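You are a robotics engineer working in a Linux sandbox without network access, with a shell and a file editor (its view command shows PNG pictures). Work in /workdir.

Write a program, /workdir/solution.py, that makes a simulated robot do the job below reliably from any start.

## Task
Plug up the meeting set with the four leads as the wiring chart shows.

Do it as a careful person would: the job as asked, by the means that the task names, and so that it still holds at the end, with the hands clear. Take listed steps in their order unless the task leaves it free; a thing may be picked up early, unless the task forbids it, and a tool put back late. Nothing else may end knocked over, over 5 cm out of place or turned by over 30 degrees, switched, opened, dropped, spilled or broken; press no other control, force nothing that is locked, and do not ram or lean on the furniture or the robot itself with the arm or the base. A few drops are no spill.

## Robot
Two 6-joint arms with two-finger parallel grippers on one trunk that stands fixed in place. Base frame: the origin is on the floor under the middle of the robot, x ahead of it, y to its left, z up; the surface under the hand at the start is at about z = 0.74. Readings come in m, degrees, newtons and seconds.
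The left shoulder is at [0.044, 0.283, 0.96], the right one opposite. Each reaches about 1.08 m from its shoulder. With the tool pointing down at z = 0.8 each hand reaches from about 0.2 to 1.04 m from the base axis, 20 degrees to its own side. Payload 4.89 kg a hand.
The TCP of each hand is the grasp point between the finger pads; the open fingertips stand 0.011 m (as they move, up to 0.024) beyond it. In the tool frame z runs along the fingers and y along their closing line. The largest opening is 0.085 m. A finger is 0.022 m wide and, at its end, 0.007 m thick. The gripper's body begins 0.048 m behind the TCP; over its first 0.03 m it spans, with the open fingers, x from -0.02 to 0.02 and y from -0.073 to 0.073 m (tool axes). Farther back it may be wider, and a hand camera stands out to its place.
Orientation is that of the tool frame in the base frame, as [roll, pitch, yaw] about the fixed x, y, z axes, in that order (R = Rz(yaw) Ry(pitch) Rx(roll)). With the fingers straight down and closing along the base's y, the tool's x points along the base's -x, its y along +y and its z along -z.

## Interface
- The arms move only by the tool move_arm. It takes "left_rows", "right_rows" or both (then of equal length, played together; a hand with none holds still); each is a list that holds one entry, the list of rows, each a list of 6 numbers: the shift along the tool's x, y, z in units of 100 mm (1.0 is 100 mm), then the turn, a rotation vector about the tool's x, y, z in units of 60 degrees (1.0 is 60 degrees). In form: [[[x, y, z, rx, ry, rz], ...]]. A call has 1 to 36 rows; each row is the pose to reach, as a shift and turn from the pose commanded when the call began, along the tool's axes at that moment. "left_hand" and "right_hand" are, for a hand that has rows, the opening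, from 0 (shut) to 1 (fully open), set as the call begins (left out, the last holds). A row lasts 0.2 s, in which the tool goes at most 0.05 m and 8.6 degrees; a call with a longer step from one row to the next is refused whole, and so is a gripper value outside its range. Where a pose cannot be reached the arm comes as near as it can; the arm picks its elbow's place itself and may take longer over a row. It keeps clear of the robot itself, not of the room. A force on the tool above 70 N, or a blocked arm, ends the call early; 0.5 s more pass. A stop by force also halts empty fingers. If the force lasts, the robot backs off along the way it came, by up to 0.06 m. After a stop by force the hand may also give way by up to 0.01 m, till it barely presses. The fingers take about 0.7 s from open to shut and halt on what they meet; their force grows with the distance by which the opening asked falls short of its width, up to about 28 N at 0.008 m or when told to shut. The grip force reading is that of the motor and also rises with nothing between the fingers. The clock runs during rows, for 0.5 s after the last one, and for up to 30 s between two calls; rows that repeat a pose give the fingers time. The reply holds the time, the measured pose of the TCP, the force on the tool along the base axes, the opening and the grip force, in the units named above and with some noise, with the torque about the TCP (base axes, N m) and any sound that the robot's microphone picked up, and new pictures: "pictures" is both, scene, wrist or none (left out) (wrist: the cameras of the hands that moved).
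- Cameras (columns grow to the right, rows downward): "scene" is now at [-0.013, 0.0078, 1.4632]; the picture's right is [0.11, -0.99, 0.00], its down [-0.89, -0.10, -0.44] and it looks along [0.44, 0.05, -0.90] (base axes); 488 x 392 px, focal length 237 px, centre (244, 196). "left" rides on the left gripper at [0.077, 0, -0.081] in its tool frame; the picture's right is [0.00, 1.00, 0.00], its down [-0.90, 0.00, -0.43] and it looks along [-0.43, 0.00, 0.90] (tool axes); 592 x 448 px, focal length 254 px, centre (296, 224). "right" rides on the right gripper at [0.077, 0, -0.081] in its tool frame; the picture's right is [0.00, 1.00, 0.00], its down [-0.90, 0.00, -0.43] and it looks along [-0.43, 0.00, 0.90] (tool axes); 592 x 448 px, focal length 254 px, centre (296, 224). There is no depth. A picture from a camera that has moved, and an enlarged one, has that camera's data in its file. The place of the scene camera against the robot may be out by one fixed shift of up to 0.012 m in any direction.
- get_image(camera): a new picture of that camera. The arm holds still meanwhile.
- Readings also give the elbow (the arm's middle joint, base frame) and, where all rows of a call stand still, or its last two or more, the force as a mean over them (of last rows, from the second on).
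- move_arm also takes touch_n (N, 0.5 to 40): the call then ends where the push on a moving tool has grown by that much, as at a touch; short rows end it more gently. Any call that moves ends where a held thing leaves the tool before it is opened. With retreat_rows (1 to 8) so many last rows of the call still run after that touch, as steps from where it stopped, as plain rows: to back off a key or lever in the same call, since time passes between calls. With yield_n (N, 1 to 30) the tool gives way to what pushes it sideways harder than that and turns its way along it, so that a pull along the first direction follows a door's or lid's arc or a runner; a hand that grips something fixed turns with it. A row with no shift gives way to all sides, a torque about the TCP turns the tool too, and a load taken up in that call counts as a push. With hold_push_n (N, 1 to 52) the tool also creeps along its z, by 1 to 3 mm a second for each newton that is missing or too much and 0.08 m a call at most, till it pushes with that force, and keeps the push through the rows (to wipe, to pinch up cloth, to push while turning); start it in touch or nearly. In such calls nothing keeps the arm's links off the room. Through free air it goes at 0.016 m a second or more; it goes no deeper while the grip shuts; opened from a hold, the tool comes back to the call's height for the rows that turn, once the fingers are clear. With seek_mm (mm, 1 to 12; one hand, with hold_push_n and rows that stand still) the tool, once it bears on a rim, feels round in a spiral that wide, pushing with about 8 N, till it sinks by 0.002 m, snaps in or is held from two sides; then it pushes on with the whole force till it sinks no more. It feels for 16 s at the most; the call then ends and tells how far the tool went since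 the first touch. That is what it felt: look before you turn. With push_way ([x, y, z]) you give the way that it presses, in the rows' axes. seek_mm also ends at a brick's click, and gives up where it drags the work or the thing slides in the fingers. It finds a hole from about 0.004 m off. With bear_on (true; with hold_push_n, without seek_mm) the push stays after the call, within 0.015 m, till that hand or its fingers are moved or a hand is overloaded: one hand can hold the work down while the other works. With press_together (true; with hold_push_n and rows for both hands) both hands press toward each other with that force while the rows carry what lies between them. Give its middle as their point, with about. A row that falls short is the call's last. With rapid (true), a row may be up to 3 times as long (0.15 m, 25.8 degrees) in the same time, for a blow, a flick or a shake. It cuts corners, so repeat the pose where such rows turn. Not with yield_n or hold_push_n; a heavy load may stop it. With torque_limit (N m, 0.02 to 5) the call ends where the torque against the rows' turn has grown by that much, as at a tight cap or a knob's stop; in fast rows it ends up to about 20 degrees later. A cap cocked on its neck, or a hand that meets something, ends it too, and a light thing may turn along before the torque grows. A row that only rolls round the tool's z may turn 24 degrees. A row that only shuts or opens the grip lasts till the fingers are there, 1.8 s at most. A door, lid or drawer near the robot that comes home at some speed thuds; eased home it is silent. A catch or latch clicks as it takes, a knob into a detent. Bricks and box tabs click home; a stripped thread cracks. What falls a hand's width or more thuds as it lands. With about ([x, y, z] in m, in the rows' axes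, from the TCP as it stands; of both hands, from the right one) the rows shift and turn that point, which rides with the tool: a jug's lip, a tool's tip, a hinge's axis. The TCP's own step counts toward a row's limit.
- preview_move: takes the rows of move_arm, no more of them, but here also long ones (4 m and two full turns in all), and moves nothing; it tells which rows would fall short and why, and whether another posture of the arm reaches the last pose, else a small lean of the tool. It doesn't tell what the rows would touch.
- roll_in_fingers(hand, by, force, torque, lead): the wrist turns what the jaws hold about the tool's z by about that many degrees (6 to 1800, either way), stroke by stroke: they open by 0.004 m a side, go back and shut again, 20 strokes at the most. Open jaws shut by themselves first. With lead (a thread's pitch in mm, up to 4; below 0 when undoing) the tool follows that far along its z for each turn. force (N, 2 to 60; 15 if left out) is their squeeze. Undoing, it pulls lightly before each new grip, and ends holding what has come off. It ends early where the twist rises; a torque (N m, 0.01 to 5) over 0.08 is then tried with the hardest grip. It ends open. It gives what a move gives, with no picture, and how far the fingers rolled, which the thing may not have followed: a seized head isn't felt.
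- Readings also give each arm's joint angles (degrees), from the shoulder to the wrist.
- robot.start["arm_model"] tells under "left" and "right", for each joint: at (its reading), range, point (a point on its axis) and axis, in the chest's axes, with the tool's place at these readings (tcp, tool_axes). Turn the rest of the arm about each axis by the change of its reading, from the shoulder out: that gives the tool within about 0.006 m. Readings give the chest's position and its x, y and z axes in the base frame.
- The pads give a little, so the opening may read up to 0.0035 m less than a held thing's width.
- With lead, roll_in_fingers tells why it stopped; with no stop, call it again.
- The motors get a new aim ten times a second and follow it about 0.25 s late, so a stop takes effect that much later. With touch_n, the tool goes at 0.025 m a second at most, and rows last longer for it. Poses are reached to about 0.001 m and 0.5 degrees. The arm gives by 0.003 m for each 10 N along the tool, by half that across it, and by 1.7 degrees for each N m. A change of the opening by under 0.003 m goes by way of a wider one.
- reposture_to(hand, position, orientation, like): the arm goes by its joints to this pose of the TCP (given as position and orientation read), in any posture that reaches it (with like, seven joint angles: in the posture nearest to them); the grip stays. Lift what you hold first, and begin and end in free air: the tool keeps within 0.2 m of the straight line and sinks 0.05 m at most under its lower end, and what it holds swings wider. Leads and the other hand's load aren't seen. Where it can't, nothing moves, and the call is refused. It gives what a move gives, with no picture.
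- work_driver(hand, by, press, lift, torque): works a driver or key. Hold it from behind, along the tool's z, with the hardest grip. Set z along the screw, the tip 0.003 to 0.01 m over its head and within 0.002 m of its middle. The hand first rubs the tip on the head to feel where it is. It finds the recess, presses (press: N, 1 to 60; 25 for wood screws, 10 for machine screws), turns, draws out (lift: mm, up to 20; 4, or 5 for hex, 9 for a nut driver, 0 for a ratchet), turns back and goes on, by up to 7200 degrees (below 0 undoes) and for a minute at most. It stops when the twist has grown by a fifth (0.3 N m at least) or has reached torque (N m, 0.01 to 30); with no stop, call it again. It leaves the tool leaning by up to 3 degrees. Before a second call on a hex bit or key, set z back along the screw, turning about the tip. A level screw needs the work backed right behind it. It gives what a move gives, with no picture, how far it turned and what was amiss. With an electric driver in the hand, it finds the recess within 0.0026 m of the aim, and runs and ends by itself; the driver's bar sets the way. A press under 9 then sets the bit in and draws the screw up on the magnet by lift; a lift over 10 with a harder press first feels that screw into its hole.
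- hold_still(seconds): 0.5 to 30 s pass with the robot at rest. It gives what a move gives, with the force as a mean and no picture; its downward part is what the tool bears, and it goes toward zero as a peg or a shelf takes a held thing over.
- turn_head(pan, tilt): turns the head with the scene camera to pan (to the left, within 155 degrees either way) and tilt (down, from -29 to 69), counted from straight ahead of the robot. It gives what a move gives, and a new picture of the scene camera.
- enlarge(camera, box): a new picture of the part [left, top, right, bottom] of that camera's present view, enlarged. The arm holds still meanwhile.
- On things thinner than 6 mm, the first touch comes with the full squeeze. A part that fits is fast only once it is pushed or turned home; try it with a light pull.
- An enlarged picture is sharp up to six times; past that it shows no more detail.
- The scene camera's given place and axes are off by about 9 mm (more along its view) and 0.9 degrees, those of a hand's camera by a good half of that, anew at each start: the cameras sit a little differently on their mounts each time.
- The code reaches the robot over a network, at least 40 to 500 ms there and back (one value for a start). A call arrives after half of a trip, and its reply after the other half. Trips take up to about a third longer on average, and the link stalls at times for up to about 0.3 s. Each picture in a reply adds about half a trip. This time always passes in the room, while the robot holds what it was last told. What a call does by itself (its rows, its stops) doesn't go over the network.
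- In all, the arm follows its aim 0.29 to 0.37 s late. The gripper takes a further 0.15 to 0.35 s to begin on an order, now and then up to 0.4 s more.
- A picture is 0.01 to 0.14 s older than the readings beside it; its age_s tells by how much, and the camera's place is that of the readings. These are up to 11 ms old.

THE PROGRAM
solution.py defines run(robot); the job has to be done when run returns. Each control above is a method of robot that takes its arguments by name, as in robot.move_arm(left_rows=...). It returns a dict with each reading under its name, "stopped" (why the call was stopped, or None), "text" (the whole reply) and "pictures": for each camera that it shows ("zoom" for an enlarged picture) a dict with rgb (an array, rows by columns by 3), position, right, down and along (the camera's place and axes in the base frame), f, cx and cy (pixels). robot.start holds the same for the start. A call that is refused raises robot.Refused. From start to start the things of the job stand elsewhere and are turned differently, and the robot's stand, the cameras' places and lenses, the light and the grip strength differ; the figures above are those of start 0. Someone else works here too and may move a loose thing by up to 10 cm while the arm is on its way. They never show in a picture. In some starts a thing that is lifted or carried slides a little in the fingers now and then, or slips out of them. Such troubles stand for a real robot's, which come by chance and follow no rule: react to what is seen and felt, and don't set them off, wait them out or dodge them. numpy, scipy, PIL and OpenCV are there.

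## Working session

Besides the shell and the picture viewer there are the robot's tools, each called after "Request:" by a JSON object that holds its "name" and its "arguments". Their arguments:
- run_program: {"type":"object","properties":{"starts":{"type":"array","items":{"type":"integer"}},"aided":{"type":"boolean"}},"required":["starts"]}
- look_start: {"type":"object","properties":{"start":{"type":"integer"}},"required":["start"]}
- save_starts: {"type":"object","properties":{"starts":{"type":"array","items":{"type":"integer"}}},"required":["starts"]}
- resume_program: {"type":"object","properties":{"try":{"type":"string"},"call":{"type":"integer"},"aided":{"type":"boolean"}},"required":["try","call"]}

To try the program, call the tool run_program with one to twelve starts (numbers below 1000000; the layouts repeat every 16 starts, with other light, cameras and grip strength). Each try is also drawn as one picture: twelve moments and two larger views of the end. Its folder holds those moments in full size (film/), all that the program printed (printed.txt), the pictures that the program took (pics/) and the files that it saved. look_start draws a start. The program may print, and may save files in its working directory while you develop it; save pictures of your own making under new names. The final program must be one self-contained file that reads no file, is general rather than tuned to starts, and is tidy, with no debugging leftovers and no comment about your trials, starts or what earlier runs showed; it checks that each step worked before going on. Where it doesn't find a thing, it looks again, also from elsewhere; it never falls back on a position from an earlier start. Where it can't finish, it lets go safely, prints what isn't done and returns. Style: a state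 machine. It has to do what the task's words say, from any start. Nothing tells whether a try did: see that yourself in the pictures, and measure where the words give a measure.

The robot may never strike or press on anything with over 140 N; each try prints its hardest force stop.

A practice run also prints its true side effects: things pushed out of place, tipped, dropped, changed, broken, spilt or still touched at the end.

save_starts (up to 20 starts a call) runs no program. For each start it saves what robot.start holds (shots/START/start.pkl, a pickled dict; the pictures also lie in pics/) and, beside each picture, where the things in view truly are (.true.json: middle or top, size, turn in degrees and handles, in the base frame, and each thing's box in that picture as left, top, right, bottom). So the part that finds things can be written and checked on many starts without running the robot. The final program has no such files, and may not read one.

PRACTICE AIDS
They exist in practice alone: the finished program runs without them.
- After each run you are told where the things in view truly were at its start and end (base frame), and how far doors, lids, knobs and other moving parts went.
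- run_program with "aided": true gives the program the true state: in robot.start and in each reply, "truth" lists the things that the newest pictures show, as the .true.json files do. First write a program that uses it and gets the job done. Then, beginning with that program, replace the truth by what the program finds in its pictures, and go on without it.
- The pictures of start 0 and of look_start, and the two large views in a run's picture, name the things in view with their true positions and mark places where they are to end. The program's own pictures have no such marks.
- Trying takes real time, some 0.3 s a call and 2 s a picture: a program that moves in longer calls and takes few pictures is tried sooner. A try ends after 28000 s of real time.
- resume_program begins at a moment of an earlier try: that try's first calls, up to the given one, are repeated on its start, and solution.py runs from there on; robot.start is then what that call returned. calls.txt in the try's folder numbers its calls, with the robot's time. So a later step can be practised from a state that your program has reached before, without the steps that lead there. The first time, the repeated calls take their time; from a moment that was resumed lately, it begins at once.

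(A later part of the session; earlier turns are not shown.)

View /workdir/dev/m.png

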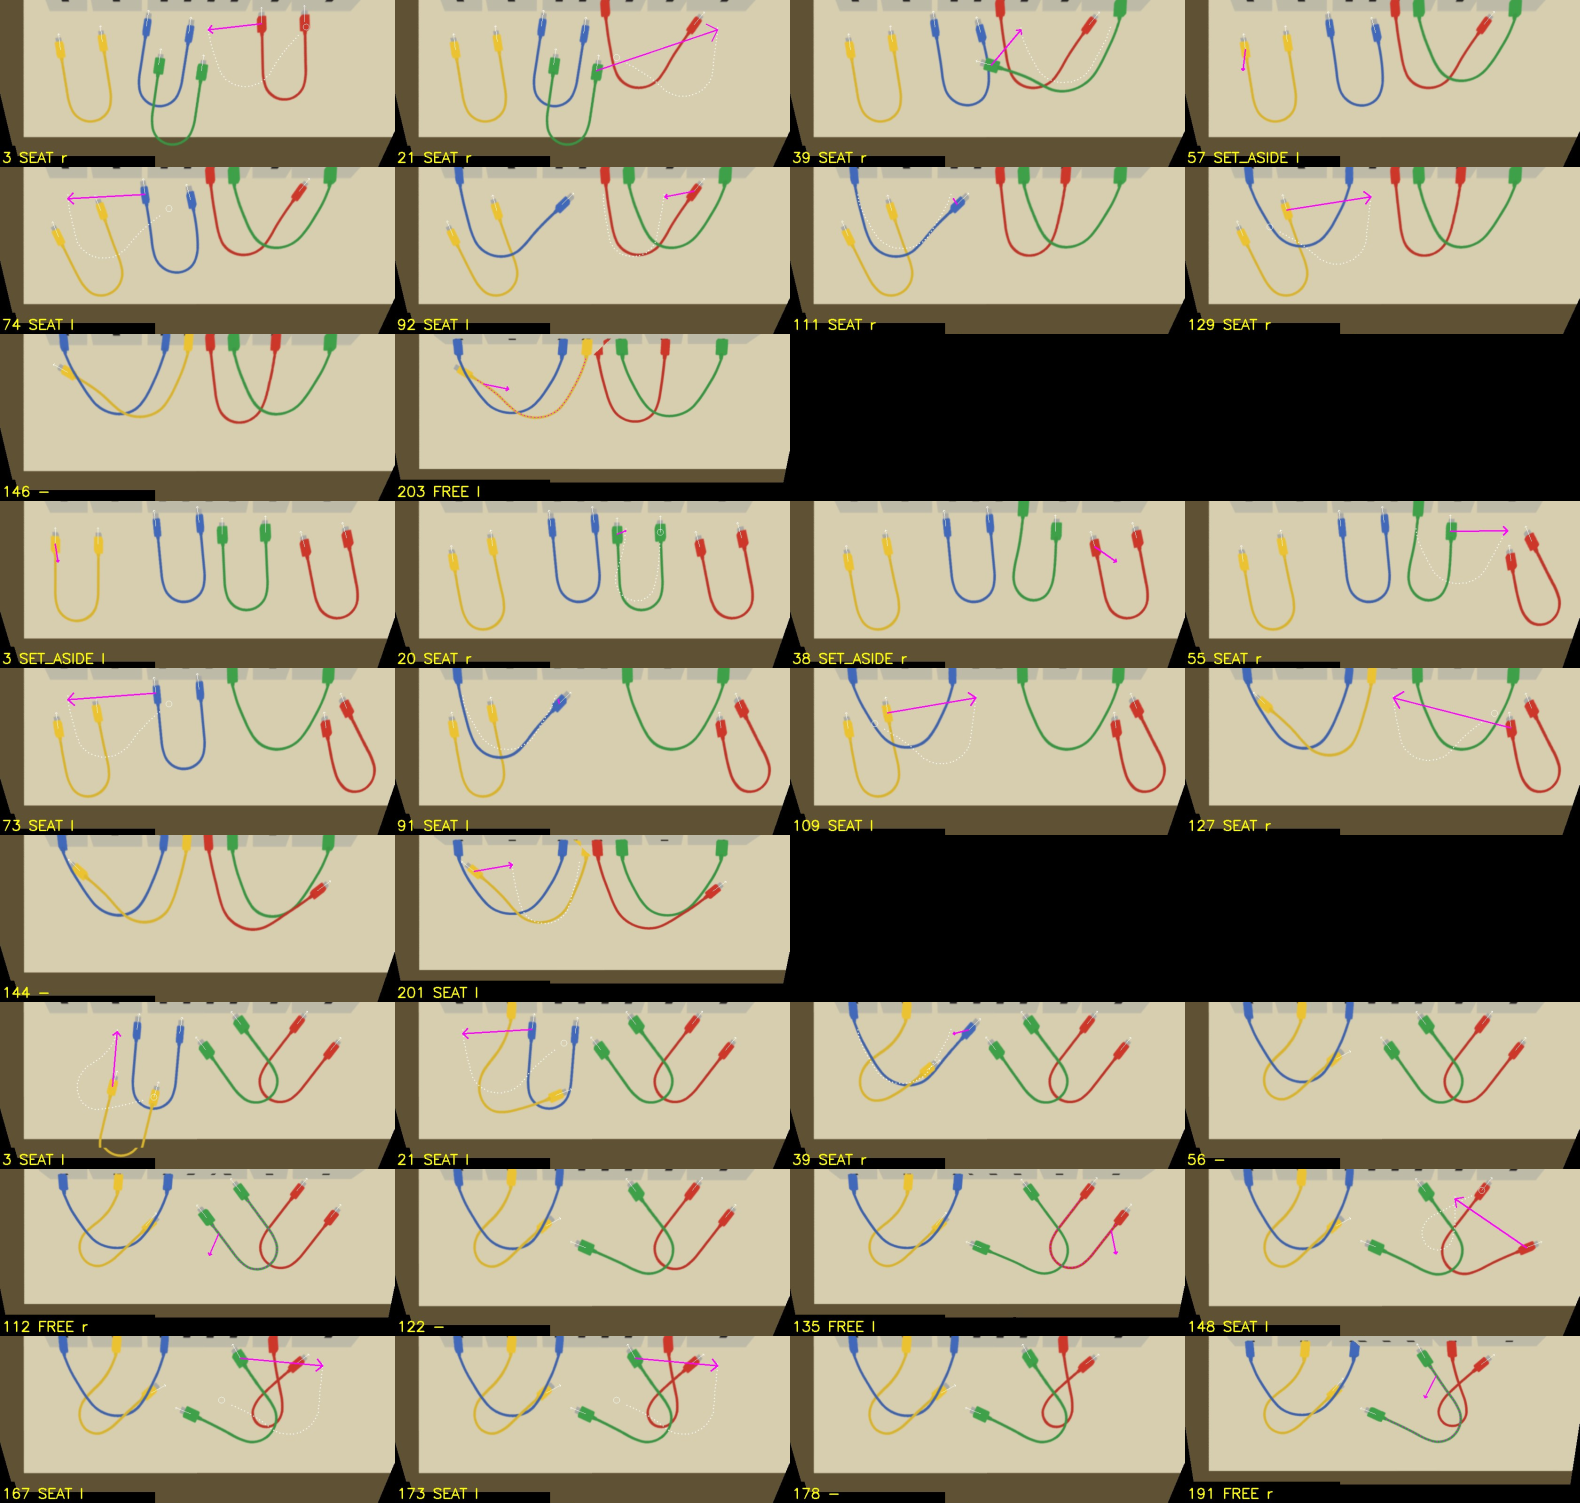

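```bash
cd /workdir && cat src/a_head.py src/b_rig.py
```

```text
"""Plug up the meeting set: four leads, eight sockets, as the wiring chart shows.

Lengths are in metres and angles in degrees unless a name says otherwise.
"""
import itertools
from collections import Counter
from contextlib import suppress
from dataclasses import dataclass, replace
from enum import Enum, auto
from functools import cache, cached_property

import cv2
import numpy as np
from scipy import ndimage
from scipy.optimize import least_squares
from scipy.spatial.transform import Rotation
from scipy.special import ndtr

# ---------------------------------------------------------------- the robot

HANDS = ("left", "right")
SIDE = {"left": 1.0, "right": -1.0}
UP = np.array([0.0, 0.0, 1.0])
FULL_OPENING = 0.085
FINGER_REACH = 0.0245          # from the TCP to the ends of nearly shut fingers
FINGER_HALF_WIDTH = 0.011
WRIST_BEHIND = 0.242           # from the TCP back to the middle of the wrist
CAMERA_ON_TOOL = np.array([0.077, 0.0, -0.081])
CAMERA_AXES_ON_TOOL = np.array([[0.0, -0.9027, -0.4303], [1.0, 0.0, 0.0], [0.0, -0.4303, 0.9027]])
NOMINAL_TABLE = 0.74

# ---------------------------------------------------------------- the meeting set

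SOCKET_HEIGHT = 0.032          # above the table
# Along the row of devices from the middle of the hub, from left to right.
SOCKET_PLACES = np.array([0.275, 0.170, 0.072, 0.024, -0.024, -0.072, -0.155, -0.267])
SOCKET_NAMES = ("network box", "speaker", "hub port 1", "hub port 2", "hub port 3", "hub port 4",
                "camera", "screen")
COLOURS = ("blue", "yellow", "red", "green")


class Trouble(Exception):
    """A step did not work."""


# ---------------------------------------------------------------- geometry

def turn(axis, degrees):
    return cv2.Rodrigues(np.radians(degrees) * np.eye(3)["xyz".index(axis)])[0]


def wrap(degrees):
    return (degrees + 180.0) % 360.0 - 180.0


def heading(degrees):
    return np.array([np.cos(np.radians(degrees)), np.sin(np.radians(degrees)), 0.0 * degrees])


TOOL_DOWN = np.diag([-1.0, 1.0, -1.0])


@dataclass(frozen=True)
class Pose:
    """A pose of the tool. At yaw 0 its camera is on the robot's side and looks ahead; a lean
    takes the wrist back toward that side; a roll tips the closing line out of the level."""
    place: np.ndarray
    yaw: float = 0.0
    lean: float = 0.0
    roll: float = 0.0

    @cached_property
    def axes(self):
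        return turn("z", self.yaw) @ turn("x", self.roll) @ turn("y", -self.lean) @ TOOL_DOWN

    @property
    def angles(self):
        return np.array([self.yaw, self.lean, self.roll])

    def shifted(self, by):
        return replace(self, place=self.place + by)

    def at_height(self, z):
        return replace(self, place=np.array([self.place[0], self.place[1], z]))

    def steps_to(self, other, stride, swing):
        """Even steps, no longer than these, that end at another pose."""
        shift, twist = other.place - self.place, other.angles - self.angles
        count = int(np.ceil(max(1.0, np.linalg.norm(shift) / stride, np.abs(twist).sum() / swing)))
        return [Pose(self.place + shift * k / count, *(self.angles + twist * k / count)) for k in range(1, count + 1)]

    @staticmethod
    def from_axes(place, axes, near_yaw):
        yaw, roll, pitch = Rotation.from_matrix(axes @ TOOL_DOWN).as_euler("ZXY", degrees=True)
        return Pose(np.array(place, float), near_yaw + wrap(yaw - near_yaw), -pitch, roll)


class View:
    """A picture with its camera. `fault` is the camera's error in its own axes: shift (3),
    turn in radians (3) and share of the focal length."""

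    def __init__(self, picture, fault=np.zeros(7)):
        self.picture = picture
        self.rgb = np.asarray(picture["rgb"])
        left, _, right = np.linalg.svd(np.stack([picture[k] for k in ("right", "down", "along")], 1))
        axes = left @ right
        self.place = np.asarray(picture["position"]) + axes @ fault[:3]
        self.axes = axes @ Rotation.from_rotvec(fault[3:6]).as_matrix()
        self.focal = picture["f"] * (1.0 + fault[6])
        self.centre = np.array([picture["cx"], picture["cy"]], float)
        self.size = np.array(self.rgb.shape[1::-1])

    @cached_property
    def tints(self):
        """For each lead's colour, how much each pixel has it: about 1 on the lead, 0 on grey things."""
        rgb = cv2.GaussianBlur(self.rgb.astype(np.float32), (0, 0), 0.7)
        sparse = rgb[::3, ::3]
        pale = sparse.min(2)
        r, g, b = cv2.split(rgb / (np.median(sparse[pale >= np.percentile(pale, 70)], 0) + 1.0))
        excess = {"blue": np.minimum(b - g, b - r) / 0.42,
                  "yellow": (np.minimum(r, g) - b - 0.7 * np.maximum(g - r, 0) - 0.09) / 0.46,
                  "red": np.minimum(r - g, r - b) / 0.54,
                  "green": np.minimum(g - r, 1.4 * (g - b)) / 0.48}
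        light = np.maximum(np.maximum(r, g), b) + 0.1
        return {colour: np.clip(amount / light, 0.0, 1.0) for colour, amount in excess.items()}

    def project(self, points):
        local = (np.asarray(points) - self.place) @ self.axes
        return self.centre + self.focal * local[..., :2] / np.maximum(local[..., 2:], 1e-4)

    def ray(self, pixels):
        flat = (np.asarray(pixels, float) - self.centre) / self.focal
        return np.concatenate([flat, np.ones_like(flat[..., :1])], -1) @ self.axes.T

    def on_level(self, pixels, z):
        ray = self.ray(pixels)
        return self.place + ray * (z - self.place[2]) / ray[..., 2:]

    def margin(self, pixels):
        """How far these pixels lie inside the picture."""
        return np.minimum(pixels, self.size - pixels).min(-1)

    def sample(self, image, pixels):
        """The values of an image of this view at a two-dimensional array of pixel places."""
        grid = np.clip(pixels - 0.5, -1e4, 1e4).astype(np.float32)
        return cv2.remap(image, grid[..., 0], grid[..., 1], cv2.INTER_LINEAR, borderMode=cv2.BORDER_REPLICATE)

    def box_round(self, points):
        """The box, of the picture's own shape, to enlarge so that it holds these points."""
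        pixels = self.project(points).reshape(-1, 2)
        low, high = pixels.min(0), pixels.max(0)
        half = self.size / 2 * np.clip(((high - low) / self.size).max(), 1 / 6, 1.0)
        middle = np.clip((low + high) / 2, half, self.size - half)
        return [float(v) for v in (*(middle - half), *(middle + half))]


def box_corners(low, high):
    return np.array(list(itertools.product(*zip(low, high))), float)


@dataclass(frozen=True)
class Row:
    """The frame of the devices: the origin is on the hub's face amid its sockets, x runs into
    the faces and y to the left."""
    origin: np.ndarray
    yaw: float

    @cached_property
    def axes(self):
        return turn("z", self.yaw)

    @property
    def table(self):
        return self.origin[2] - SOCKET_HEIGHT

    def to_base(self, local):
        return self.origin + np.asarray(local, float) @ self.axes.T

    def to_local(self, points):
        return (np.asarray(points) - self.origin) @ self.axes

    def sockets(self):
        return self.to_base(np.outer(SOCKET_PLACES, [0.0, 1.0, 0.0]))


# ---------------------------------------------------------------- arms and cameras

class Rig:
    """The robot's controls, in poses of the base frame."""

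    def __init__(self, robot):
        self.robot = robot
        self.reading = robot.start
        self.yaw = dict.fromkeys(HANDS, 0.0)
        self.fault = {camera: np.zeros(7) for camera in (*HANDS, "scene")}
        self.latest = dict(robot.start["pictures"])
        self.sounds = []

    def call(self, control, **arguments):
        try:
            reply = getattr(self.robot, control)(**arguments)
        except self.robot.Refused as refusal:
            raise Trouble(f"{control} was refused: {refusal}") from refusal
        self.latest.update(reply.get("pictures") or {})
        self.sounds += [line for line in reply["text"].splitlines() if line.startswith("heard")]
        return reply

    def heard(self, sound):
        """Whether this sound has come since it was last asked about."""
        before = len(self.sounds)
        self.sounds = [line for line in self.sounds if sound not in line]
        return len(self.sounds) < before

    def pose(self, hand):
        axes = Rotation.from_euler("xyz", self.reading[hand + "_orientation"], degrees=True).as_matrix()
        return Pose.from_axes(self.reading[hand + "_position"], axes, self.yaw[hand])

    def opening(self, hand):
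        return self.reading[hand + "_gripper_width"]

    def stretch(self, hand, pose):
        """The level way from an arm's upright first axis to its wrist."""
        axis = self.robot.start["arm_model"][hand]["point"][0]
        return (pose.place - WRIST_BEHIND * pose.axes[:, 2] - axis) * [1.0, 1.0, 0.0]

    def steps(self, hand, start, poses, stride, swing):
        """Short steps through the poses that keep the wrist away from the arm's own axis."""
        steps = [start]
        for goal in poses:
            start = steps[-1]
            least = min(0.33, *(np.linalg.norm(self.stretch(hand, end)) for end in (start, goal)))
            for step in start.steps_to(goal, 0.95 * stride, swing):
                way = self.stretch(hand, step)
                steps += steps[-1].steps_to(step.shifted(way * max(0.0, least / np.linalg.norm(way) - 1.0)), stride, swing + 0.1)
        return steps[1:]

    def rows(self, hand, poses):
        start = self.pose(hand)
        shifts = [start.axes.T @ (pose.place - start.place) * 10.0 for pose in poses]
        twists = [Rotation.from_matrix(start.axes.T @ pose.axes).as_rotvec(degrees=True) / 60.0 for pose in poses]
        return [np.hstack([shifts, twists]).tolist()]

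    def move(self, paths, stride=0.04, rest=1, opening=None, look=False, touch=None):
        """Lead each hand in `paths` through its poses. Tells whether a touch ended the move."""
        steps = {hand: self.steps(hand, self.pose(hand), poses, stride, 8.0) for hand, poses in paths.items()}
        count = max(map(len, steps.values())) + rest
        steps = {hand: poses + poses[-1:] * (count - len(poses)) for hand, poses in steps.items()}
        wide_turn = any(np.ptp([pose.yaw for pose in poses]) > 150.0 for poses in steps.values())
        for part in np.array_split(np.arange(count), np.ceil(count / (20 if wide_turn else 32))):
            parts = {hand: self.pose(hand).steps_to(poses[part[0]], 0.048, 8.5) + poses[part[0] + 1:part[-1] + 1]
                     for hand, poses in steps.items()}
            longest = max(map(len, parts.values()))
            arguments = {hand + "_rows": self.rows(hand, poses + poses[-1:] * (longest - len(poses)))
                         for hand, poses in parts.items()}
            if opening is not None:
                arguments.update({hand + "_hand": opening / FULL_OPENING for hand in paths})
            if look and part[-1] == count - 1:
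                arguments["pictures"] = "wrist"
            if touch:
                arguments["touch_n"] = touch
            self.reading = self.call("move_arm", **arguments)
            for hand, poses in parts.items():
                self.yaw[hand] = poses[len(poses) // 2].yaw
                self.yaw[hand] = self.pose(hand).yaw
            stopped = self.reading["stopped"]
            if stopped and touch and "as was asked" in stopped:
                return True
            if stopped or "out of reach" in self.reading["text"]:
                raise Trouble(stopped or "the arm fell short")
        return False

    def go(self, hand, *poses, **options):
        return self.move({hand: list(poses)}, **options)

    def settle(self, hand, pose):
        """Go to a pose and take out what the arm stays short of it."""
        for _ in range(3):
            self.go(hand, pose, stride=0.01)
            if np.linalg.norm(self.pose(hand).place - pose.place) < 0.0009:
                return

    def set_fingers(self, hand, opening):
        """Open or shut the fingers, and wait till they stand. Gives the opening."""
        for _ in range(3):
            self.go(hand, self.pose(hand), opening=opening, rest=3)
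            if abs(self.opening(hand) - opening) < 0.002 or self.reading[hand + "_finger_force"] > 10.0:
                break
        return self.opening(hand)

    def reaches(self, hand, poses):
        if not all(0.30 < np.linalg.norm(self.stretch(hand, pose)) < 0.87 for pose in poses):
            return False
        steps = self.steps(hand, self.pose(hand), poses, 0.12, 45.0)
        try:
            return "fall short" not in self.call("preview_move", **{hand + "_rows": self.rows(hand, steps)})["text"]
        except Trouble:
            return False

    def reposture(self, hand, pose):
        """Go by the joints, to a posture like the one at the start."""
        self.reading = self.call("reposture_to", hand=hand, position=pose.place.tolist(),
                                 orientation=Rotation.from_matrix(pose.axes).as_euler("xyz", degrees=True).tolist(),
                                 like=list(self.robot.start[hand + "_joint angles"]))
        self.yaw[hand] = pose.yaw

    def turn_head(self, pan, tilt):
        self.reading = self.call("turn_head", pan=pan, tilt=tilt)

    def view(self, camera):
        """The picture that the last looking move or head turn brought."""
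        return View(self.latest[camera], self.fault[camera])

    def enlarge(self, camera, points):
        """An enlarged picture of these points of the base frame."""
        picture = self.latest[camera]
        if camera in HANDS:
            pose = self.pose(camera)
            right, down, along = (pose.axes @ CAMERA_AXES_ON_TOOL).T
            picture = {**picture, "right": right, "down": down, "along": along,
                       "position": pose.place + pose.axes @ CAMERA_ON_TOOL}
        box = View(picture, self.fault[camera]).box_round(points)
        return View(self.call("enlarge", camera=camera, box=box)["pictures"]["zoom"], self.fault[camera])
```

```bash
cd /workdir && cat src/f_plan.py
```

```text
# ---------------------------------------------------------------- planning

PARK = {hand: Pose(np.array([0.28, 0.69 * SIDE[hand], 1.08])) for hand in HANDS}
TRAVEL_HEIGHT = 0.19           # of the TCP above the table: the fingers clear every device
LOOK_GAP = 0.020               # from a plug's tip to its socket while both are measured
PUSH_GAP = 0.007               # and as the push begins
PLAY = 0.0035                  # between an open finger and a plug
PINCH_OPENING = 0.016          # of the fingers over a cable
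BLOCKED = 3.0                  # the cost of a plug that the fingers cannot get at
IN_THE_WAY = 1.2               # and of one that there is still time to set aside

# In the row's frame: the least x, the least and greatest y, and the top of what stands there.
FIXTURES = ((0.000, -0.340, 0.320, 0.030),      # the devices' boxes
            (0.004, -0.193, -0.117, 0.117),     # the camera
            (0.009, -0.330, -0.204, 0.055),     # the screen's foot
            (0.030, -0.330, -0.204, 0.095),     # the screen
            (0.110, -0.450, 0.450, 0.240))      # the chart
FREE_TABLE = np.array([[-0.258, -0.375], [0.0, 0.335]])


def on_table(row, point):
    local = row.to_local(point)[:2]
    return bool(np.all((local > FREE_TABLE[0]) & (local < FREE_TABLE[1])))


def aim(target, yaw, lean, distance):
    """The pose in which a hand's camera looks straight at a point from this far."""
    axes = Pose(np.zeros(3), yaw, lean).axes
    camera = target - distance * (axes @ CAMERA_AXES_ON_TOOL)[:, 2]
    return Pose(camera - axes @ CAMERA_ON_TOOL, yaw, lean)


def plug_at(row, socket, colour, gap=None):
    """A plug in line with a socket: home, or with its tip this far before the face."""
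    plug = Plug(colour, row.sockets()[socket], row.axes)
    return replace(plug, place=plug.along(-BODY_LENGTH / 2 if gap is None else -plug.nose - gap))


def grip_on(plug, lean, row, near_yaw):
    """The pose that takes a plug by its narrow sides, leaning this much against its axis."""
    yaw, dip, _ = plug.angles
    pose = Pose(plug.along(-0.002), near_yaw + wrap(yaw - near_yaw), lean - np.clip(dip, -15.0, 15.0))
    pose = pose.shifted((0.003 - FINGER_REACH) * pose.axes[:, 2])
    lowest = pose.place[2] + FINGER_REACH * pose.axes[2, 2] - FINGER_HALF_WIDTH * abs(pose.axes[2, 0])
    return pose.shifted(UP * max(0.0, row.table + 0.0012 - lowest))


def pose_that_brings(plug, pose, goal):
    """The pose that brings a plug, now held at `pose`, to `goal`."""
    swing = goal.axes @ plug.axes.T
    return Pose.from_axes(goal.place + swing @ (pose.place - plug.place), swing @ pose.axes, goal.angles[0])


def between_fingers(plug, pose):
    """A plug as the shut fingers set it: midway between them and square to them."""
    across = pose.axes[:, 1]
    forward = plug.axes[:, 0] - (plug.axes[:, 0] @ across) * across
    forward /= np.linalg.norm(forward)
    place = plug.place - ((plug.place - pose.place) @ across) * across
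    return Plug(plug.colour, place, np.stack([forward, across, np.cross(forward, across)], 1))


def carry_path(plug, grip, row, goal, run_up=0.0):
    """Poses that draw a held plug ahead by `run_up`, lift it, take it over the other leads and
    lower it to `goal`."""
    height = row.table + np.clip(0.05 + 0.25 * np.linalg.norm(goal.place - plug.place), 0.06, 0.11)
    ahead, slide = row.axes[:, 0], run_up * (heading(plug.angles[0]) + 0.15 * UP)
    end = pose_that_brings(plug, grip, goal)
    room = 0.05 + 0.045 * min(1.0, abs(grip.yaw - row.yaw) / 70.0)
    drawn = [grip.shifted(0.003 * UP), grip.shifted(0.003 * UP + slide)] if run_up else []
    lifted = grip.shifted(slide + UP * max(0.01, height - (plug.place + slide)[2]))
    backed = lifted.shifted(-ahead * max(0.0, row.to_local(plug.place + slide)[0] + room))
    over = end.shifted(UP * (height - goal.place[2]) - ahead * max(0.0, row.to_local(goal.place)[0] + room))
    return [*drawn, lifted, backed, over, end]


def bent_cable(start, place, side, yaw=None):
    """How a springy cable runs that leaves the plug `start`, curls to one side (1 is the left)
    and ends in a plug at `place`, which is free to turn unless its yaw is given. Gives points
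    along the cable and that plug's heading."""
    links = np.append(np.full(LINKS // 2, 2 * CABLE_LENGTH / LINKS), TAIL)
    curl = np.clip(90.0 + np.degrees((np.cumsum(links) - (links + CABLE_LENGTH) / 2) / BEND_RADIUS), 0.0, 180.0)
    root, at_rest = start.along(-TAIL), start.angles[0] + 180.0 - side * curl
    bends = np.eye(len(links)) - np.eye(len(links), k=-1)
    clamp = np.eye(len(links))[-1] * (yaw is not None)

    def misses(angles):
        reach = root + links @ heading(angles).T - place
        return np.concatenate([bends @ (angles - at_rest), 10000.0 * reach[:2], [clamp @ wrap(angles - (yaw or 0.0))]])

    def slopes(angles):
        return np.vstack([bends, np.radians(10000.0) * links * heading(angles + 90.0)[:2], clamp])

    angles = least_squares(misses, at_rest, slopes, method="lm", ftol=1e-4).x
    halves = np.repeat((links * heading(angles)).T[:-1] / 2, 2, axis=0)
    return root + np.cumsum(np.vstack([np.zeros(3), halves]), 0), angles[-1]


def gaps_between(points, others):
    """For each point, the level distance to the nearest of the others."""
    return np.linalg.norm(points[:, None, :2] - others[:, :2], axis=2).min(1)


def crossings(curve, other):
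    """The numbers of the links at which a curve crosses another, seen from above."""
    def straddled(one, two):
        spans, offsets = np.diff(one, axis=0)[:, None], two - one[:-1, None]
        return np.diff(spans[..., 0] * offsets[..., 1] > spans[..., 1] * offsets[..., 0], axis=1)

    return np.nonzero(straddled(curve, other) & straddled(other, curve).T)[0]


def way_along(curve):
    return np.concatenate([[0.0], np.cumsum(np.linalg.norm(np.diff(curve, axis=0), axis=1))])


def headings_along(curve):
    """The heading at each point of a curve, without jumps of a full turn."""
    ways = np.gradient(ndimage.uniform_filter1d(curve, 3, axis=0, mode="nearest"), axis=0)
    return np.degrees(np.unwrap(np.arctan2(ways[:, 1], ways[:, 0])))


def arrival(cable, point):
    """The number of the point in a cable's last third that is nearest to a point, and their gap."""
    gaps = gaps_between(cable, point[None]) + (np.arange(len(cable)) < 2 * LINKS / 3)
    return gaps.argmin(), gaps.min()


def led_to(plug, cable):
    """The plug, turned round if its own cable arrives at what seemed to be its tip."""
    k, gap = arrival(cable, plug.place)
    wrong = gap < 0.04 and abs(wrap(headings_along(cable)[k] - plug.angles[0])) > 130.0
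    return replace(plug, axes=plug.axes * [-1.0, -1.0, 1.0]) if wrong else plug


def finger_marks(place, yaw, inner, outer):
    """Points of the table to both sides of a line, under fingers that come down astride it."""
    across = np.linspace(inner, outer, 6)
    return place + level_points(np.linspace(-0.013, 0.010, 9), [*across, *-across]) @ turn("z", yaw).T


def crowding(plug, table, play):
    """The shares of the places beside a plug, where the fingers come down, and of its top that
    something else lies on."""
    near, far = (finger_marks(plug.place, plug.angles[0], plug.width / 2 + inner, plug.width / 2 + play + 0.008)
                 for inner in (0.002, 0.006))
    top = plug.to_base(level_points(np.linspace(-0.014, 0.020, 12), np.linspace(-0.006, 0.006, 5)))
    own = np.mean(table.at(table.tints[plug.colour], far) > 0.45)
    return table.cover(near, but=plug.colour) + 2.0 * own, table.cover(top, but=plug.colour)


def tethered(pose, root, length):
    """The pose, brought in so that its fingertips are no farther than this from a point."""
    span = pose.place - FINGER_REACH * UP - root
    level = np.sqrt(max(length ** 2 - span[2] ** 2, 0.0))
    return pose.shifted(span * [1.0, 1.0, 0.0] * min(0.0, level / np.linalg.norm(span[:2]) - 1.0))


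def hand_points(pose, opening):
    """Points in and on a hand, with the room between its fingers."""
    z = np.arange(FINGER_REACH, -0.15, -0.008)
    levels = (-0.15, -0.10, -0.078, -0.048, -0.018, -0.010)
    half_x = np.interp(z, levels, (0.042, 0.040, 0.022, 0.020, 0.014, FINGER_HALF_WIDTH))
    half_y = np.interp(z, levels, (0.045, 0.060, 0.073, 0.070, opening / 2 + 0.018, opening / 2 + 0.007))
    sections = level_points([-1.0, 0.0, 1.0], np.linspace(-1.0, 1.0, 9))
    body = sections * np.stack([half_x, half_y, z], 1)[:, None] + z[:, None, None] * UP
    camera = CAMERA_ON_TOOL + box_corners(np.full(3, -0.024), np.full(3, 0.024))
    return pose.place + np.concatenate([body.reshape(-1, 3), camera]) @ pose.axes.T


@dataclass
class End:
    """An end of a lead: its socket, its plug if that is seen, and the lead's other plug and socket."""
    colour: str
    socket: int
    plug: Plug
    partner: Plug = None
    partner_socket: int = None

    @property
    def outward(self):
        """1 if this end belongs to the left of its partner, else -1."""
        return 1 if self.socket < self.partner_socket else -1


@dataclass(eq=False)
class Lead:
    """A lead as it lies, or as it is foreseen to lie once more of its plugs are home."""
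    colour: str
    plugs: dict                # by socket
    loose: frozenset           # the sockets whose plugs are not home
    cable: np.ndarray          # from its left plug to its right one
    doubt: float = 0.004       # how far it may lie from there

    def line_from(self, socket):
        """Points along the whole lead, from the tip of one plug to that of the other."""
        first, last = self.plugs[socket], self.plugs[sum(self.plugs) - socket]
        cable = self.cable if socket == min(self.plugs) else self.cable[::-1]
        return np.vstack([first.along(first.nose), cable, last.along(last.nose)])

    @property
    def line(self):
        return self.line_from(min(self.plugs))


class Work(Enum):
    SEAT = auto()              # take the plug home
    SET_ASIDE = auto()         # move it out of another plug's way
    FREE = auto()              # draw it into the open by its cable
    PRESS = auto()             # set it straight in its socket


@dataclass
class Plan:
    work: Work
    end: End
    grip: Pose = None
    path: list = None
    goal: Plug = None
    hand: str = None
    lean: float = 0.0
    run_up: float = 0.0
    misses: int = 0


def chance_within(gap, limit, doubt):
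    """The chance that a gap, known to within `doubt`, is smaller than the limit."""
    return ndtr((limit - gap) / doubt) - ndtr((-limit - gap) / doubt)


def shading(row, socket, place, doubt):
    """The chance that a plug that is home keeps the fingers from one on the table."""
    x, y, _ = row.to_local(place)
    return chance_within(y - SOCKET_PLACES[socket], 0.039, doubt) * ndtr((x + 0.072) / doubt)


def hindrance(row, plug, doubt, other):
    """The chance that another lead is in the way of the fingers that take a plug."""
    body = np.array([plug.along(-0.007), plug.along(0.007)])
    both = np.hypot(doubt, other.doubt)
    chances = [chance_within(gaps_between(body, other.cable).min(), 0.017, both)]
    for socket, its in other.plugs.items():
        chances.append(chance_within(gaps_between(body, its.place[None]).min(), 0.027, both) if socket in other.loose
                       else shading(row, socket, plug.place, doubt))
    return 1.0 - np.prod(1.0 - np.array(chances))


def entanglement(socket, lead, after, other, under):
    """How badly another lead fares when a plug is moved: whether it is swept along, and, if it
    lies on top, whether it is dragged, hooked, or has the far plug drawn through under it."""
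    start, end = lead.line_from(socket), after.line_from(socket)
    low = slice(LINKS // 2, None)
    swept = np.linspace(start[low], end[low], 16)[2:].reshape(-1, 3)
    cost = sum(np.interp(gaps_between(other.plugs[k].place[None], swept)[0], (0.01, 0.025), (0.7, 0.0)) for k in other.loose)
    met = crossings(start, other.line) if under else []
    if len(met):
        moved = np.linalg.norm((end - start)[met, :2], axis=1).max() + 0.002 * max(0, LINKS // 2 - met[0])
        cost += np.interp(moved, (0.02, 0.18), (0.0, (0.2, 1.2, 2.0)[len(other.loose)]))
        goal = after.plugs[socket]
        route = np.array([lead.plugs[socket].place, goal.along(0.0 if socket in after.loose else -0.045), goal.place])
        cost += np.interp(met[0], (2, 9), (2.0, 0.7)) * (len(crossings(route, other.line)) % 2)
        trail = np.array([start[-1], end[-1]])
        cost += 20.0 * np.linalg.norm(trail[1] - trail[0]) * bool(len(crossings(trail, other.line)))
    return cost


def awkwardness(row, socket, lead):
    """How troublesome it is, by the lead's own lie, to take this plug of it home next."""
    other, place = sum(lead.plugs) - socket, lead.plugs[socket].place
    if other not in lead.loose:
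        return BLOCKED * shading(row, other, place, lead.doubt) + 1.5 * (not on_table(row, place))
    gap = row.to_local(lead.plugs[other].place)[1] - SOCKET_PLACES[socket]
    return np.interp(gap * np.sign(socket - other), (0.0, 0.06, 0.11, 0.27, 0.36), (2.5, 0.6, 0.0, 0.0, 1.2))


def after_first(row, lead, socket):
    """How a loose lead will lie once this plug of it is home. The cable draws a far partner along."""
    other = sum(lead.plugs) - socket
    home, partner, side = plug_at(row, socket, lead.colour), lead.plugs[other], np.sign(socket - other)
    gap = (partner.place - home.place) @ row.axes
    drawn = np.interp(np.linalg.norm(gap), (0.19, 0.24), (0.0, 1.0))
    place = partner.place + drawn * row.axes @ ([0.5 * gap[0] - 0.037, 0.215 * side, gap[2]] - gap)
    cable, yaw = bent_cable(home, place, side)
    plugs = {socket: home, other: lying(lead.colour, place, yaw, row)}
    return Lead(lead.colour, plugs, frozenset([other]), cable[::-side], 0.010 + 0.012 * drawn)


def after_both(row, colour, left, right):
    """How a lead will lie once both of its plugs are home."""
    plugs = {socket: plug_at(row, socket, colour) for socket in (left, right)}
    return Lead(colour, plugs, frozenset(), bent_cable(plugs[left], plugs[right].place, -1, row.yaw)[0], 0.008)


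class Forecast:
    """A search through the orders in which the loose plugs can be taken home. A state is the
    leads as they lie and the set of pairs of colours whose first lies under its second."""

    def __init__(self, row, done):
        self.row = row
        self.seated = cache(lambda lead, socket: after_first(row, lead, socket) if len(lead.loose) > 1 else done[lead.colour])
        self.meetings = cache(lambda lead, other: len(crossings(lead.line, other.line)))
        self.own_cost = cache(lambda lead, socket: awkwardness(row, socket, lead))
        self.pair_cost = cache(self.pair_cost)
        self.orders = cache(self.orders)

    def pair_cost(self, socket, lead, after, other, under):
        return (IN_THE_WAY * hindrance(self.row, lead.plugs[socket], lead.doubt, other) + 0.25 * (len(other.loose) == 1)
                + entanglement(socket, lead, after, other, under))

    def step(self, leads, pile, socket, lead, after):
        """What the other leads add to the cost of moving a plug, and the state that follows."""
        cost, others, pile = 0.0, leads - {lead}, set(pile)
        for other in others:
            below, above = (lead.colour, other.colour), (other.colour, lead.colour)
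            cost += self.pair_cost(socket, lead, after, other, below in pile)
            kept = self.meetings(lead, other) if below in pile else 0
            pile -= {above} if after.loose and self.meetings(after, other) else {above, below}
            if other.loose and self.meetings(after, other) > kept:
                pile.add(above)
        return cost, others | {after}, frozenset(pile)

    def orders(self, leads, pile):
        """For each plug that could be next, the cost of the best order that begins with it and
        that order's sockets; the cheapest first."""
        found = []
        for lead in leads:
            for socket in lead.loose:
                cost, *state = self.step(leads, pile, socket, lead, self.seated(lead, socket))
                rest, sockets = (self.orders(*state) or [(0.0, ())])[0]
                found.append((cost + self.own_cost(lead, socket) + rest, (socket, *sockets)))
        return sorted(found)


class Desk:
    """What is known of the leads, and what is best done with them next."""
    EASY = 1.2                 # the greatest cost of taking a plug that counts as lying open

    def __init__(self, row, wiring):
        self.row, self.wiring = row, wiring
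        self.pairs = {colour: [k for k, wanted in enumerate(wiring) if wanted == colour] for colour in COLOURS}
        self.done = {colour: after_both(row, colour, *pair) for colour, pair in self.pairs.items()}
        self.seated = set()
        self.map = None
        self.ends = []
        self.leads = {}
        self.pile = frozenset()
        self.forecast = None
        self.setbacks = []
        self.moves = Counter()

    def seated_plugs(self):
        return [plug_at(self.row, socket, self.wiring[socket]) for socket in self.seated]

    def update(self, views):
        """Find the loose plugs, the run of each lead whose plugs are both seen, and which of
        these lies under which."""
        self.map, self.forecast = TableMap(views, self.row), Forecast(self.row, self.done)
        self.ends, self.leads = [], {}
        for colour, pair in self.pairs.items():
            free = [k for k in pair if k not in self.seated]
            loose = [plug for plug in self.map.plugs(colour, self.seated_plugs()) if on_table(self.row, plug.place)][:len(free)]
            if loose and len(free) == 2:
                headings = headings_along(self.map.cable_from(loose[0]))
                free = free if headings[-1] > headings[0] else free[::-1]
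            plugs = {k: plug_at(self.row, k, colour) for k in pair if k in self.seated} | dict(zip(free, loose))
            if loose and len(free) == 1:
                plugs[free[0]] = led_to(loose[0], self.map.cable_from(plugs[sum(pair) - free[0]]))
            self.ends += [End(colour, k, plugs.get(k), plugs.get(sum(pair) - k), sum(pair) - k) for k in free]
            if len(plugs) == 2:
                cable = self.map.cable_from(plugs[pair[0]]) if pair[1] in free else self.map.cable_from(plugs[pair[1]])[::-1]
                self.leads[colour] = Lead(colour, plugs, frozenset(free), cable)
        self.pile = frozenset((lead.colour, other.colour) for lead, other in itertools.permutations(self.leads.values(), 2)
                              if lead.loose and self.map.covers(other.colour, lead.cable))

    def orders(self):
        return self.forecast.orders(frozenset(self.leads.values()), self.pile)

    def clear(self, points, margin=0.002):
        """Whether these points keep off the devices and out from under the plugs that are home."""
        seated = [(-TAIL - 0.022, *(SOCKET_PLACES[k] + PLUG_SIZES[self.wiring[k]][0] * np.array([-0.5, 0.5])), 0.007)
                  for k in self.seated]
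        front, right, left, top = np.array([*FIXTURES, *seated]).T
        x, y, z = self.row.to_local(points).T[..., None]
        return not np.any((x > front - margin) & (y > right - margin) & (y < left + margin) & (z < top + margin))

    def fits(self, poses, opening):
        """Whether a hand can go through these poses."""
        steps = [step for one, other in zip(poses, poses[1:]) for step in one.steps_to(other, 0.02, 15.0)]
        return all(self.clear(hand_points(pose, opening)) for pose in (poses[0], *steps))

    def run_up(self, plug, grip):
        """How far to draw a plug ahead before lifting it, so that a lead that lies across its
        cable does not lodge behind its boot."""
        cable = self.map.cable_from(plug)
        covered = [way for way, link in zip(way_along(cable), zip(cable, cable[1:]))
                   if self.map.cover(np.linspace(*link, 4), but=plug.colour)]
        for way in np.arange(0.06 - min(covered, default=1.0), 0.01, -0.005):
            slide = way * heading(plug.angles[0])
            tip = plug.along(plug.nose) + slide
            if on_table(self.row, tip) and self.clear([tip], 0.015) and self.fits([grip.shifted(slide)], plug.width + 2 * PLAY):
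                return way
        return 0.0

    def note_setback(self, plan):
        self.setbacks.append((plan.work is Work.FREE, plan.end.socket, plan.grip.place))

    def setbacks_at(self, end, place, by_cable=False):
        return sum(by_cable == was_cable and end.socket == socket and np.linalg.norm((place - there)[:2]) < 0.02
                   for was_cable, socket, there in self.setbacks)

    def taking_cost(self, end):
        beside, over = crowding(end.plug, self.map, PLAY + 0.0015)
        return 7.0 * beside + 20.0 * over + 1.1 * self.setbacks_at(end, end.plug.place) ** 2

    def regrets(self):
        """For each end of the leads that are seen whole: how much more the job costs if it is next."""
        costs = {sockets[0]: cost for cost, sockets in self.orders()}
        ends = [end for end in self.ends if end.socket in costs]
        for first, end in itertools.permutations(ends, 2):
            costs[first.socket] += (BLOCKED - IN_THE_WAY) * self.blocking(first, end) * (first.colour != end.colour)
        return {socket: cost - self.orders()[0][0] for socket, cost in costs.items()}

    def easy_plans(self):
        """What can be done with the plugs that lie open, the most promising first."""
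        regrets = self.regrets()
        taking = {end.socket: self.taking_cost(end) for end in self.ends if end.socket in regrets}
        ready = [end for end in self.ends if taking.get(end.socket, np.inf) < self.EASY]
        options = [(regrets[end.socket], Plan(Work.SEAT, end)) for end in ready]
        for end in ready:
            threats = [other.socket for other in ready if other is not end and self.blocking(other, end) > 0.35]
            options += self.ways_aside(end, threats) if threats and not self.moves[end.socket] else []
        options = [(cost + taking[plan.end.socket], plan) for cost, plan in options if cost < min(regrets.values()) + 2.0]
        return [plan for _, plan in sorted(options, key=lambda option: option[0])]

    def blocking(self, first, end):
        """The chance that an end's plug is out of the fingers' reach once another is home."""
        if first.colour == end.colour:
            return shading(self.row, first.socket, end.plug.place, 0.008)
        return hindrance(self.row, end.plug, 0.004, self.forecast.seated(self.leads[first.colour], first.socket))

    def ways_aside(self, end, threats):
        """Plans that move a plug, without stirring other leads, before one of these sockets gets
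        its plug; each with the cost of all that follows."""
        lead, leads = self.leads[end.colour], frozenset(self.leads.values())
        for spot, cable in itertools.islice(self.free_spots(end, end.plug.place), 8):
            after = Lead(end.colour, lead.plugs | {end.socket: spot}, lead.loose, cable[::-end.outward], 0.008)
            route = np.array([end.plug.place, spot.place])
            stir = sum(entanglement(end.socket, lead, after, other, (end.colour, other.colour) in self.pile)
                       + len(crossings(route, other.line)) for other in leads - {lead})
            if stir < 0.3:
                cost, *state = self.forecast.step(leads, self.pile, end.socket, lead, after)
                cost += min(rest for rest, sockets in self.forecast.orders(*state) if sockets[0] in threats)
                yield 0.5 + 7.0 * way_along(route)[-1] + cost - self.orders()[0][0], Plan(Work.SET_ASIDE, end, goal=spot)

    def hard_plans(self):
        """Everything else that could be done, the most promising first."""
        regrets = self.regrets()
        least = min(regrets.values(), default=0.0)
        options = [(self.taking_cost(end) + regrets.get(end.socket, least) - least, Plan(Work.SEAT, end))
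                   for end in self.ends if end.plug]
        options += [(1.5 + 0.7 * self.moves[end.socket] + cost, Plan(Work.FREE, end, grip, path))
                    for end in self.ends if end.partner for cost, grip, path in self.pinches(end)]
        return [plan for _, plan in sorted(options, key=lambda option: option[0])]

    def free_spots(self, end, start):
        """Places to lay an end's plug on where it can be taken again, the best first, each with
        the way that its cable will run."""
        partner = end.partner or plug_at(self.row, end.partner_socket, end.colour)
        anchor = self.row.to_local(partner.place)
        clearing = level_points(np.linspace(-0.03, 0.03, 13), np.linspace(-0.03, 0.03, 13))
        done = [lead for colour, lead in self.done.items() if colour != end.colour]
        spots = []
        for x, y in itertools.product(np.arange(-0.17, -0.06, 0.02), np.arange(-0.32, 0.30, 0.015)):
            spot = lying(end.colour, self.row.to_base([x, y, 0.0]), self.row.yaw, self.row)
            gap = end.outward * (y - anchor[1])
            if gap > 0.04 and np.hypot(x - anchor[0], gap) < (0.24 if end.partner_socket in self.seated else 0.19):
                cost = (25.0 * self.map.cover(spot.place + clearing, but=end.colour)
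                        + BLOCKED * sum(hindrance(self.row, spot, 0.008, lead) for lead in done)
                        + 7.0 * np.linalg.norm((spot.place - start)[:2]) + 25.0 * max(0.0, 0.085 - gap))
                spots.append((cost, spot.place))
        given = [start]
        for _, place in sorted(spots, key=lambda item: item[0]):
            if gaps_between(place[None], np.array(given))[0] > 0.028:
                given.append(place)
                cable, yaw = bent_cable(partner, place, end.outward)
                yield lying(end.colour, place, yaw, self.row), cable

    def pinches(self, end):
        """Ways to draw an end's plug into the open by its cable: their cost, the pose that
        pinches the cable and the poses that follow."""
        cable = self.map.cable_from(end.partner)
        way, headings = way_along(cable), headings_along(cable)
        length = CABLE_LENGTH
        if end.plug:
            k, gap = arrival(cable, end.plug.along(-TAIL))
            length = way[k] + gap if gap < 0.04 else length
        lays = [laid for _, laid in itertools.islice(self.free_spots(end, cable[-1]), 14)]
        low = self.row.table + FINGER_REACH + 0.0008
        for k in np.flatnonzero((way > 0.10) & (way < length - 0.010)):
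            place, rest = cable[k], length - way[k]
            own = self.map.at(self.map.tints[end.colour], cable[k - 1:k + 2]).min()
            beside = self.map.cover(finger_marks(place, headings[k], 0.0055, PINCH_OPENING / 2 + 0.008))
            across = self.map.cover(cable[k - 2:k + 3], but=end.colour)
            if own < 0.4 or beside > 0.02 or across or not on_table(self.row, place) or self.setbacks_at(end, place, True):
                continue
            slack = max(0.8 * way[k], np.linalg.norm(place - cable[0]))
            for rank, laid in enumerate(lays):
                laid_way, laid_headings = way_along(laid), headings_along(laid)
                j = np.abs(laid_way[-1] - laid_way - rest).argmin()
                swing = (laid_headings[j] - laid_headings[0]) - (headings[k] - headings[0])
                swing += wrap(laid_headings[j] - headings[k] - swing)
                yaw = wrap(2.0 * headings[k] + swing) / 2 - swing / 2
                grip, goal = Pose(place, yaw).at_height(low), Pose(laid[j], yaw + swing).at_height(low + 0.003)
                drawn = grip.shifted(0.008 * UP - 0.025 * heading(headings[k]))
                route = np.linspace([place, drawn.place], [drawn.place, goal.place], 20).reshape(-1, 1, 3)
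                crossed = self.map.cover(route + level_points(*np.linspace([-0.011] * 2, 0.011, 5).T), but=end.colour) > 0.0
                high = low + (0.035 if crossed else 0.015)
                path = [grip.shifted(0.006 * UP), drawn, drawn.at_height(high), goal.at_height(high), goal]
                cost = 14.0 * rest + 0.1 * rank + 2.0 * crossed + 60.0 * max(0.0, 0.045 - np.linalg.norm(goal.place[:2] - place[:2]))
                if on_table(self.row, goal.place):
                    yield cost, grip, [tethered(pose, cable[0], slack) for pose in path]
```

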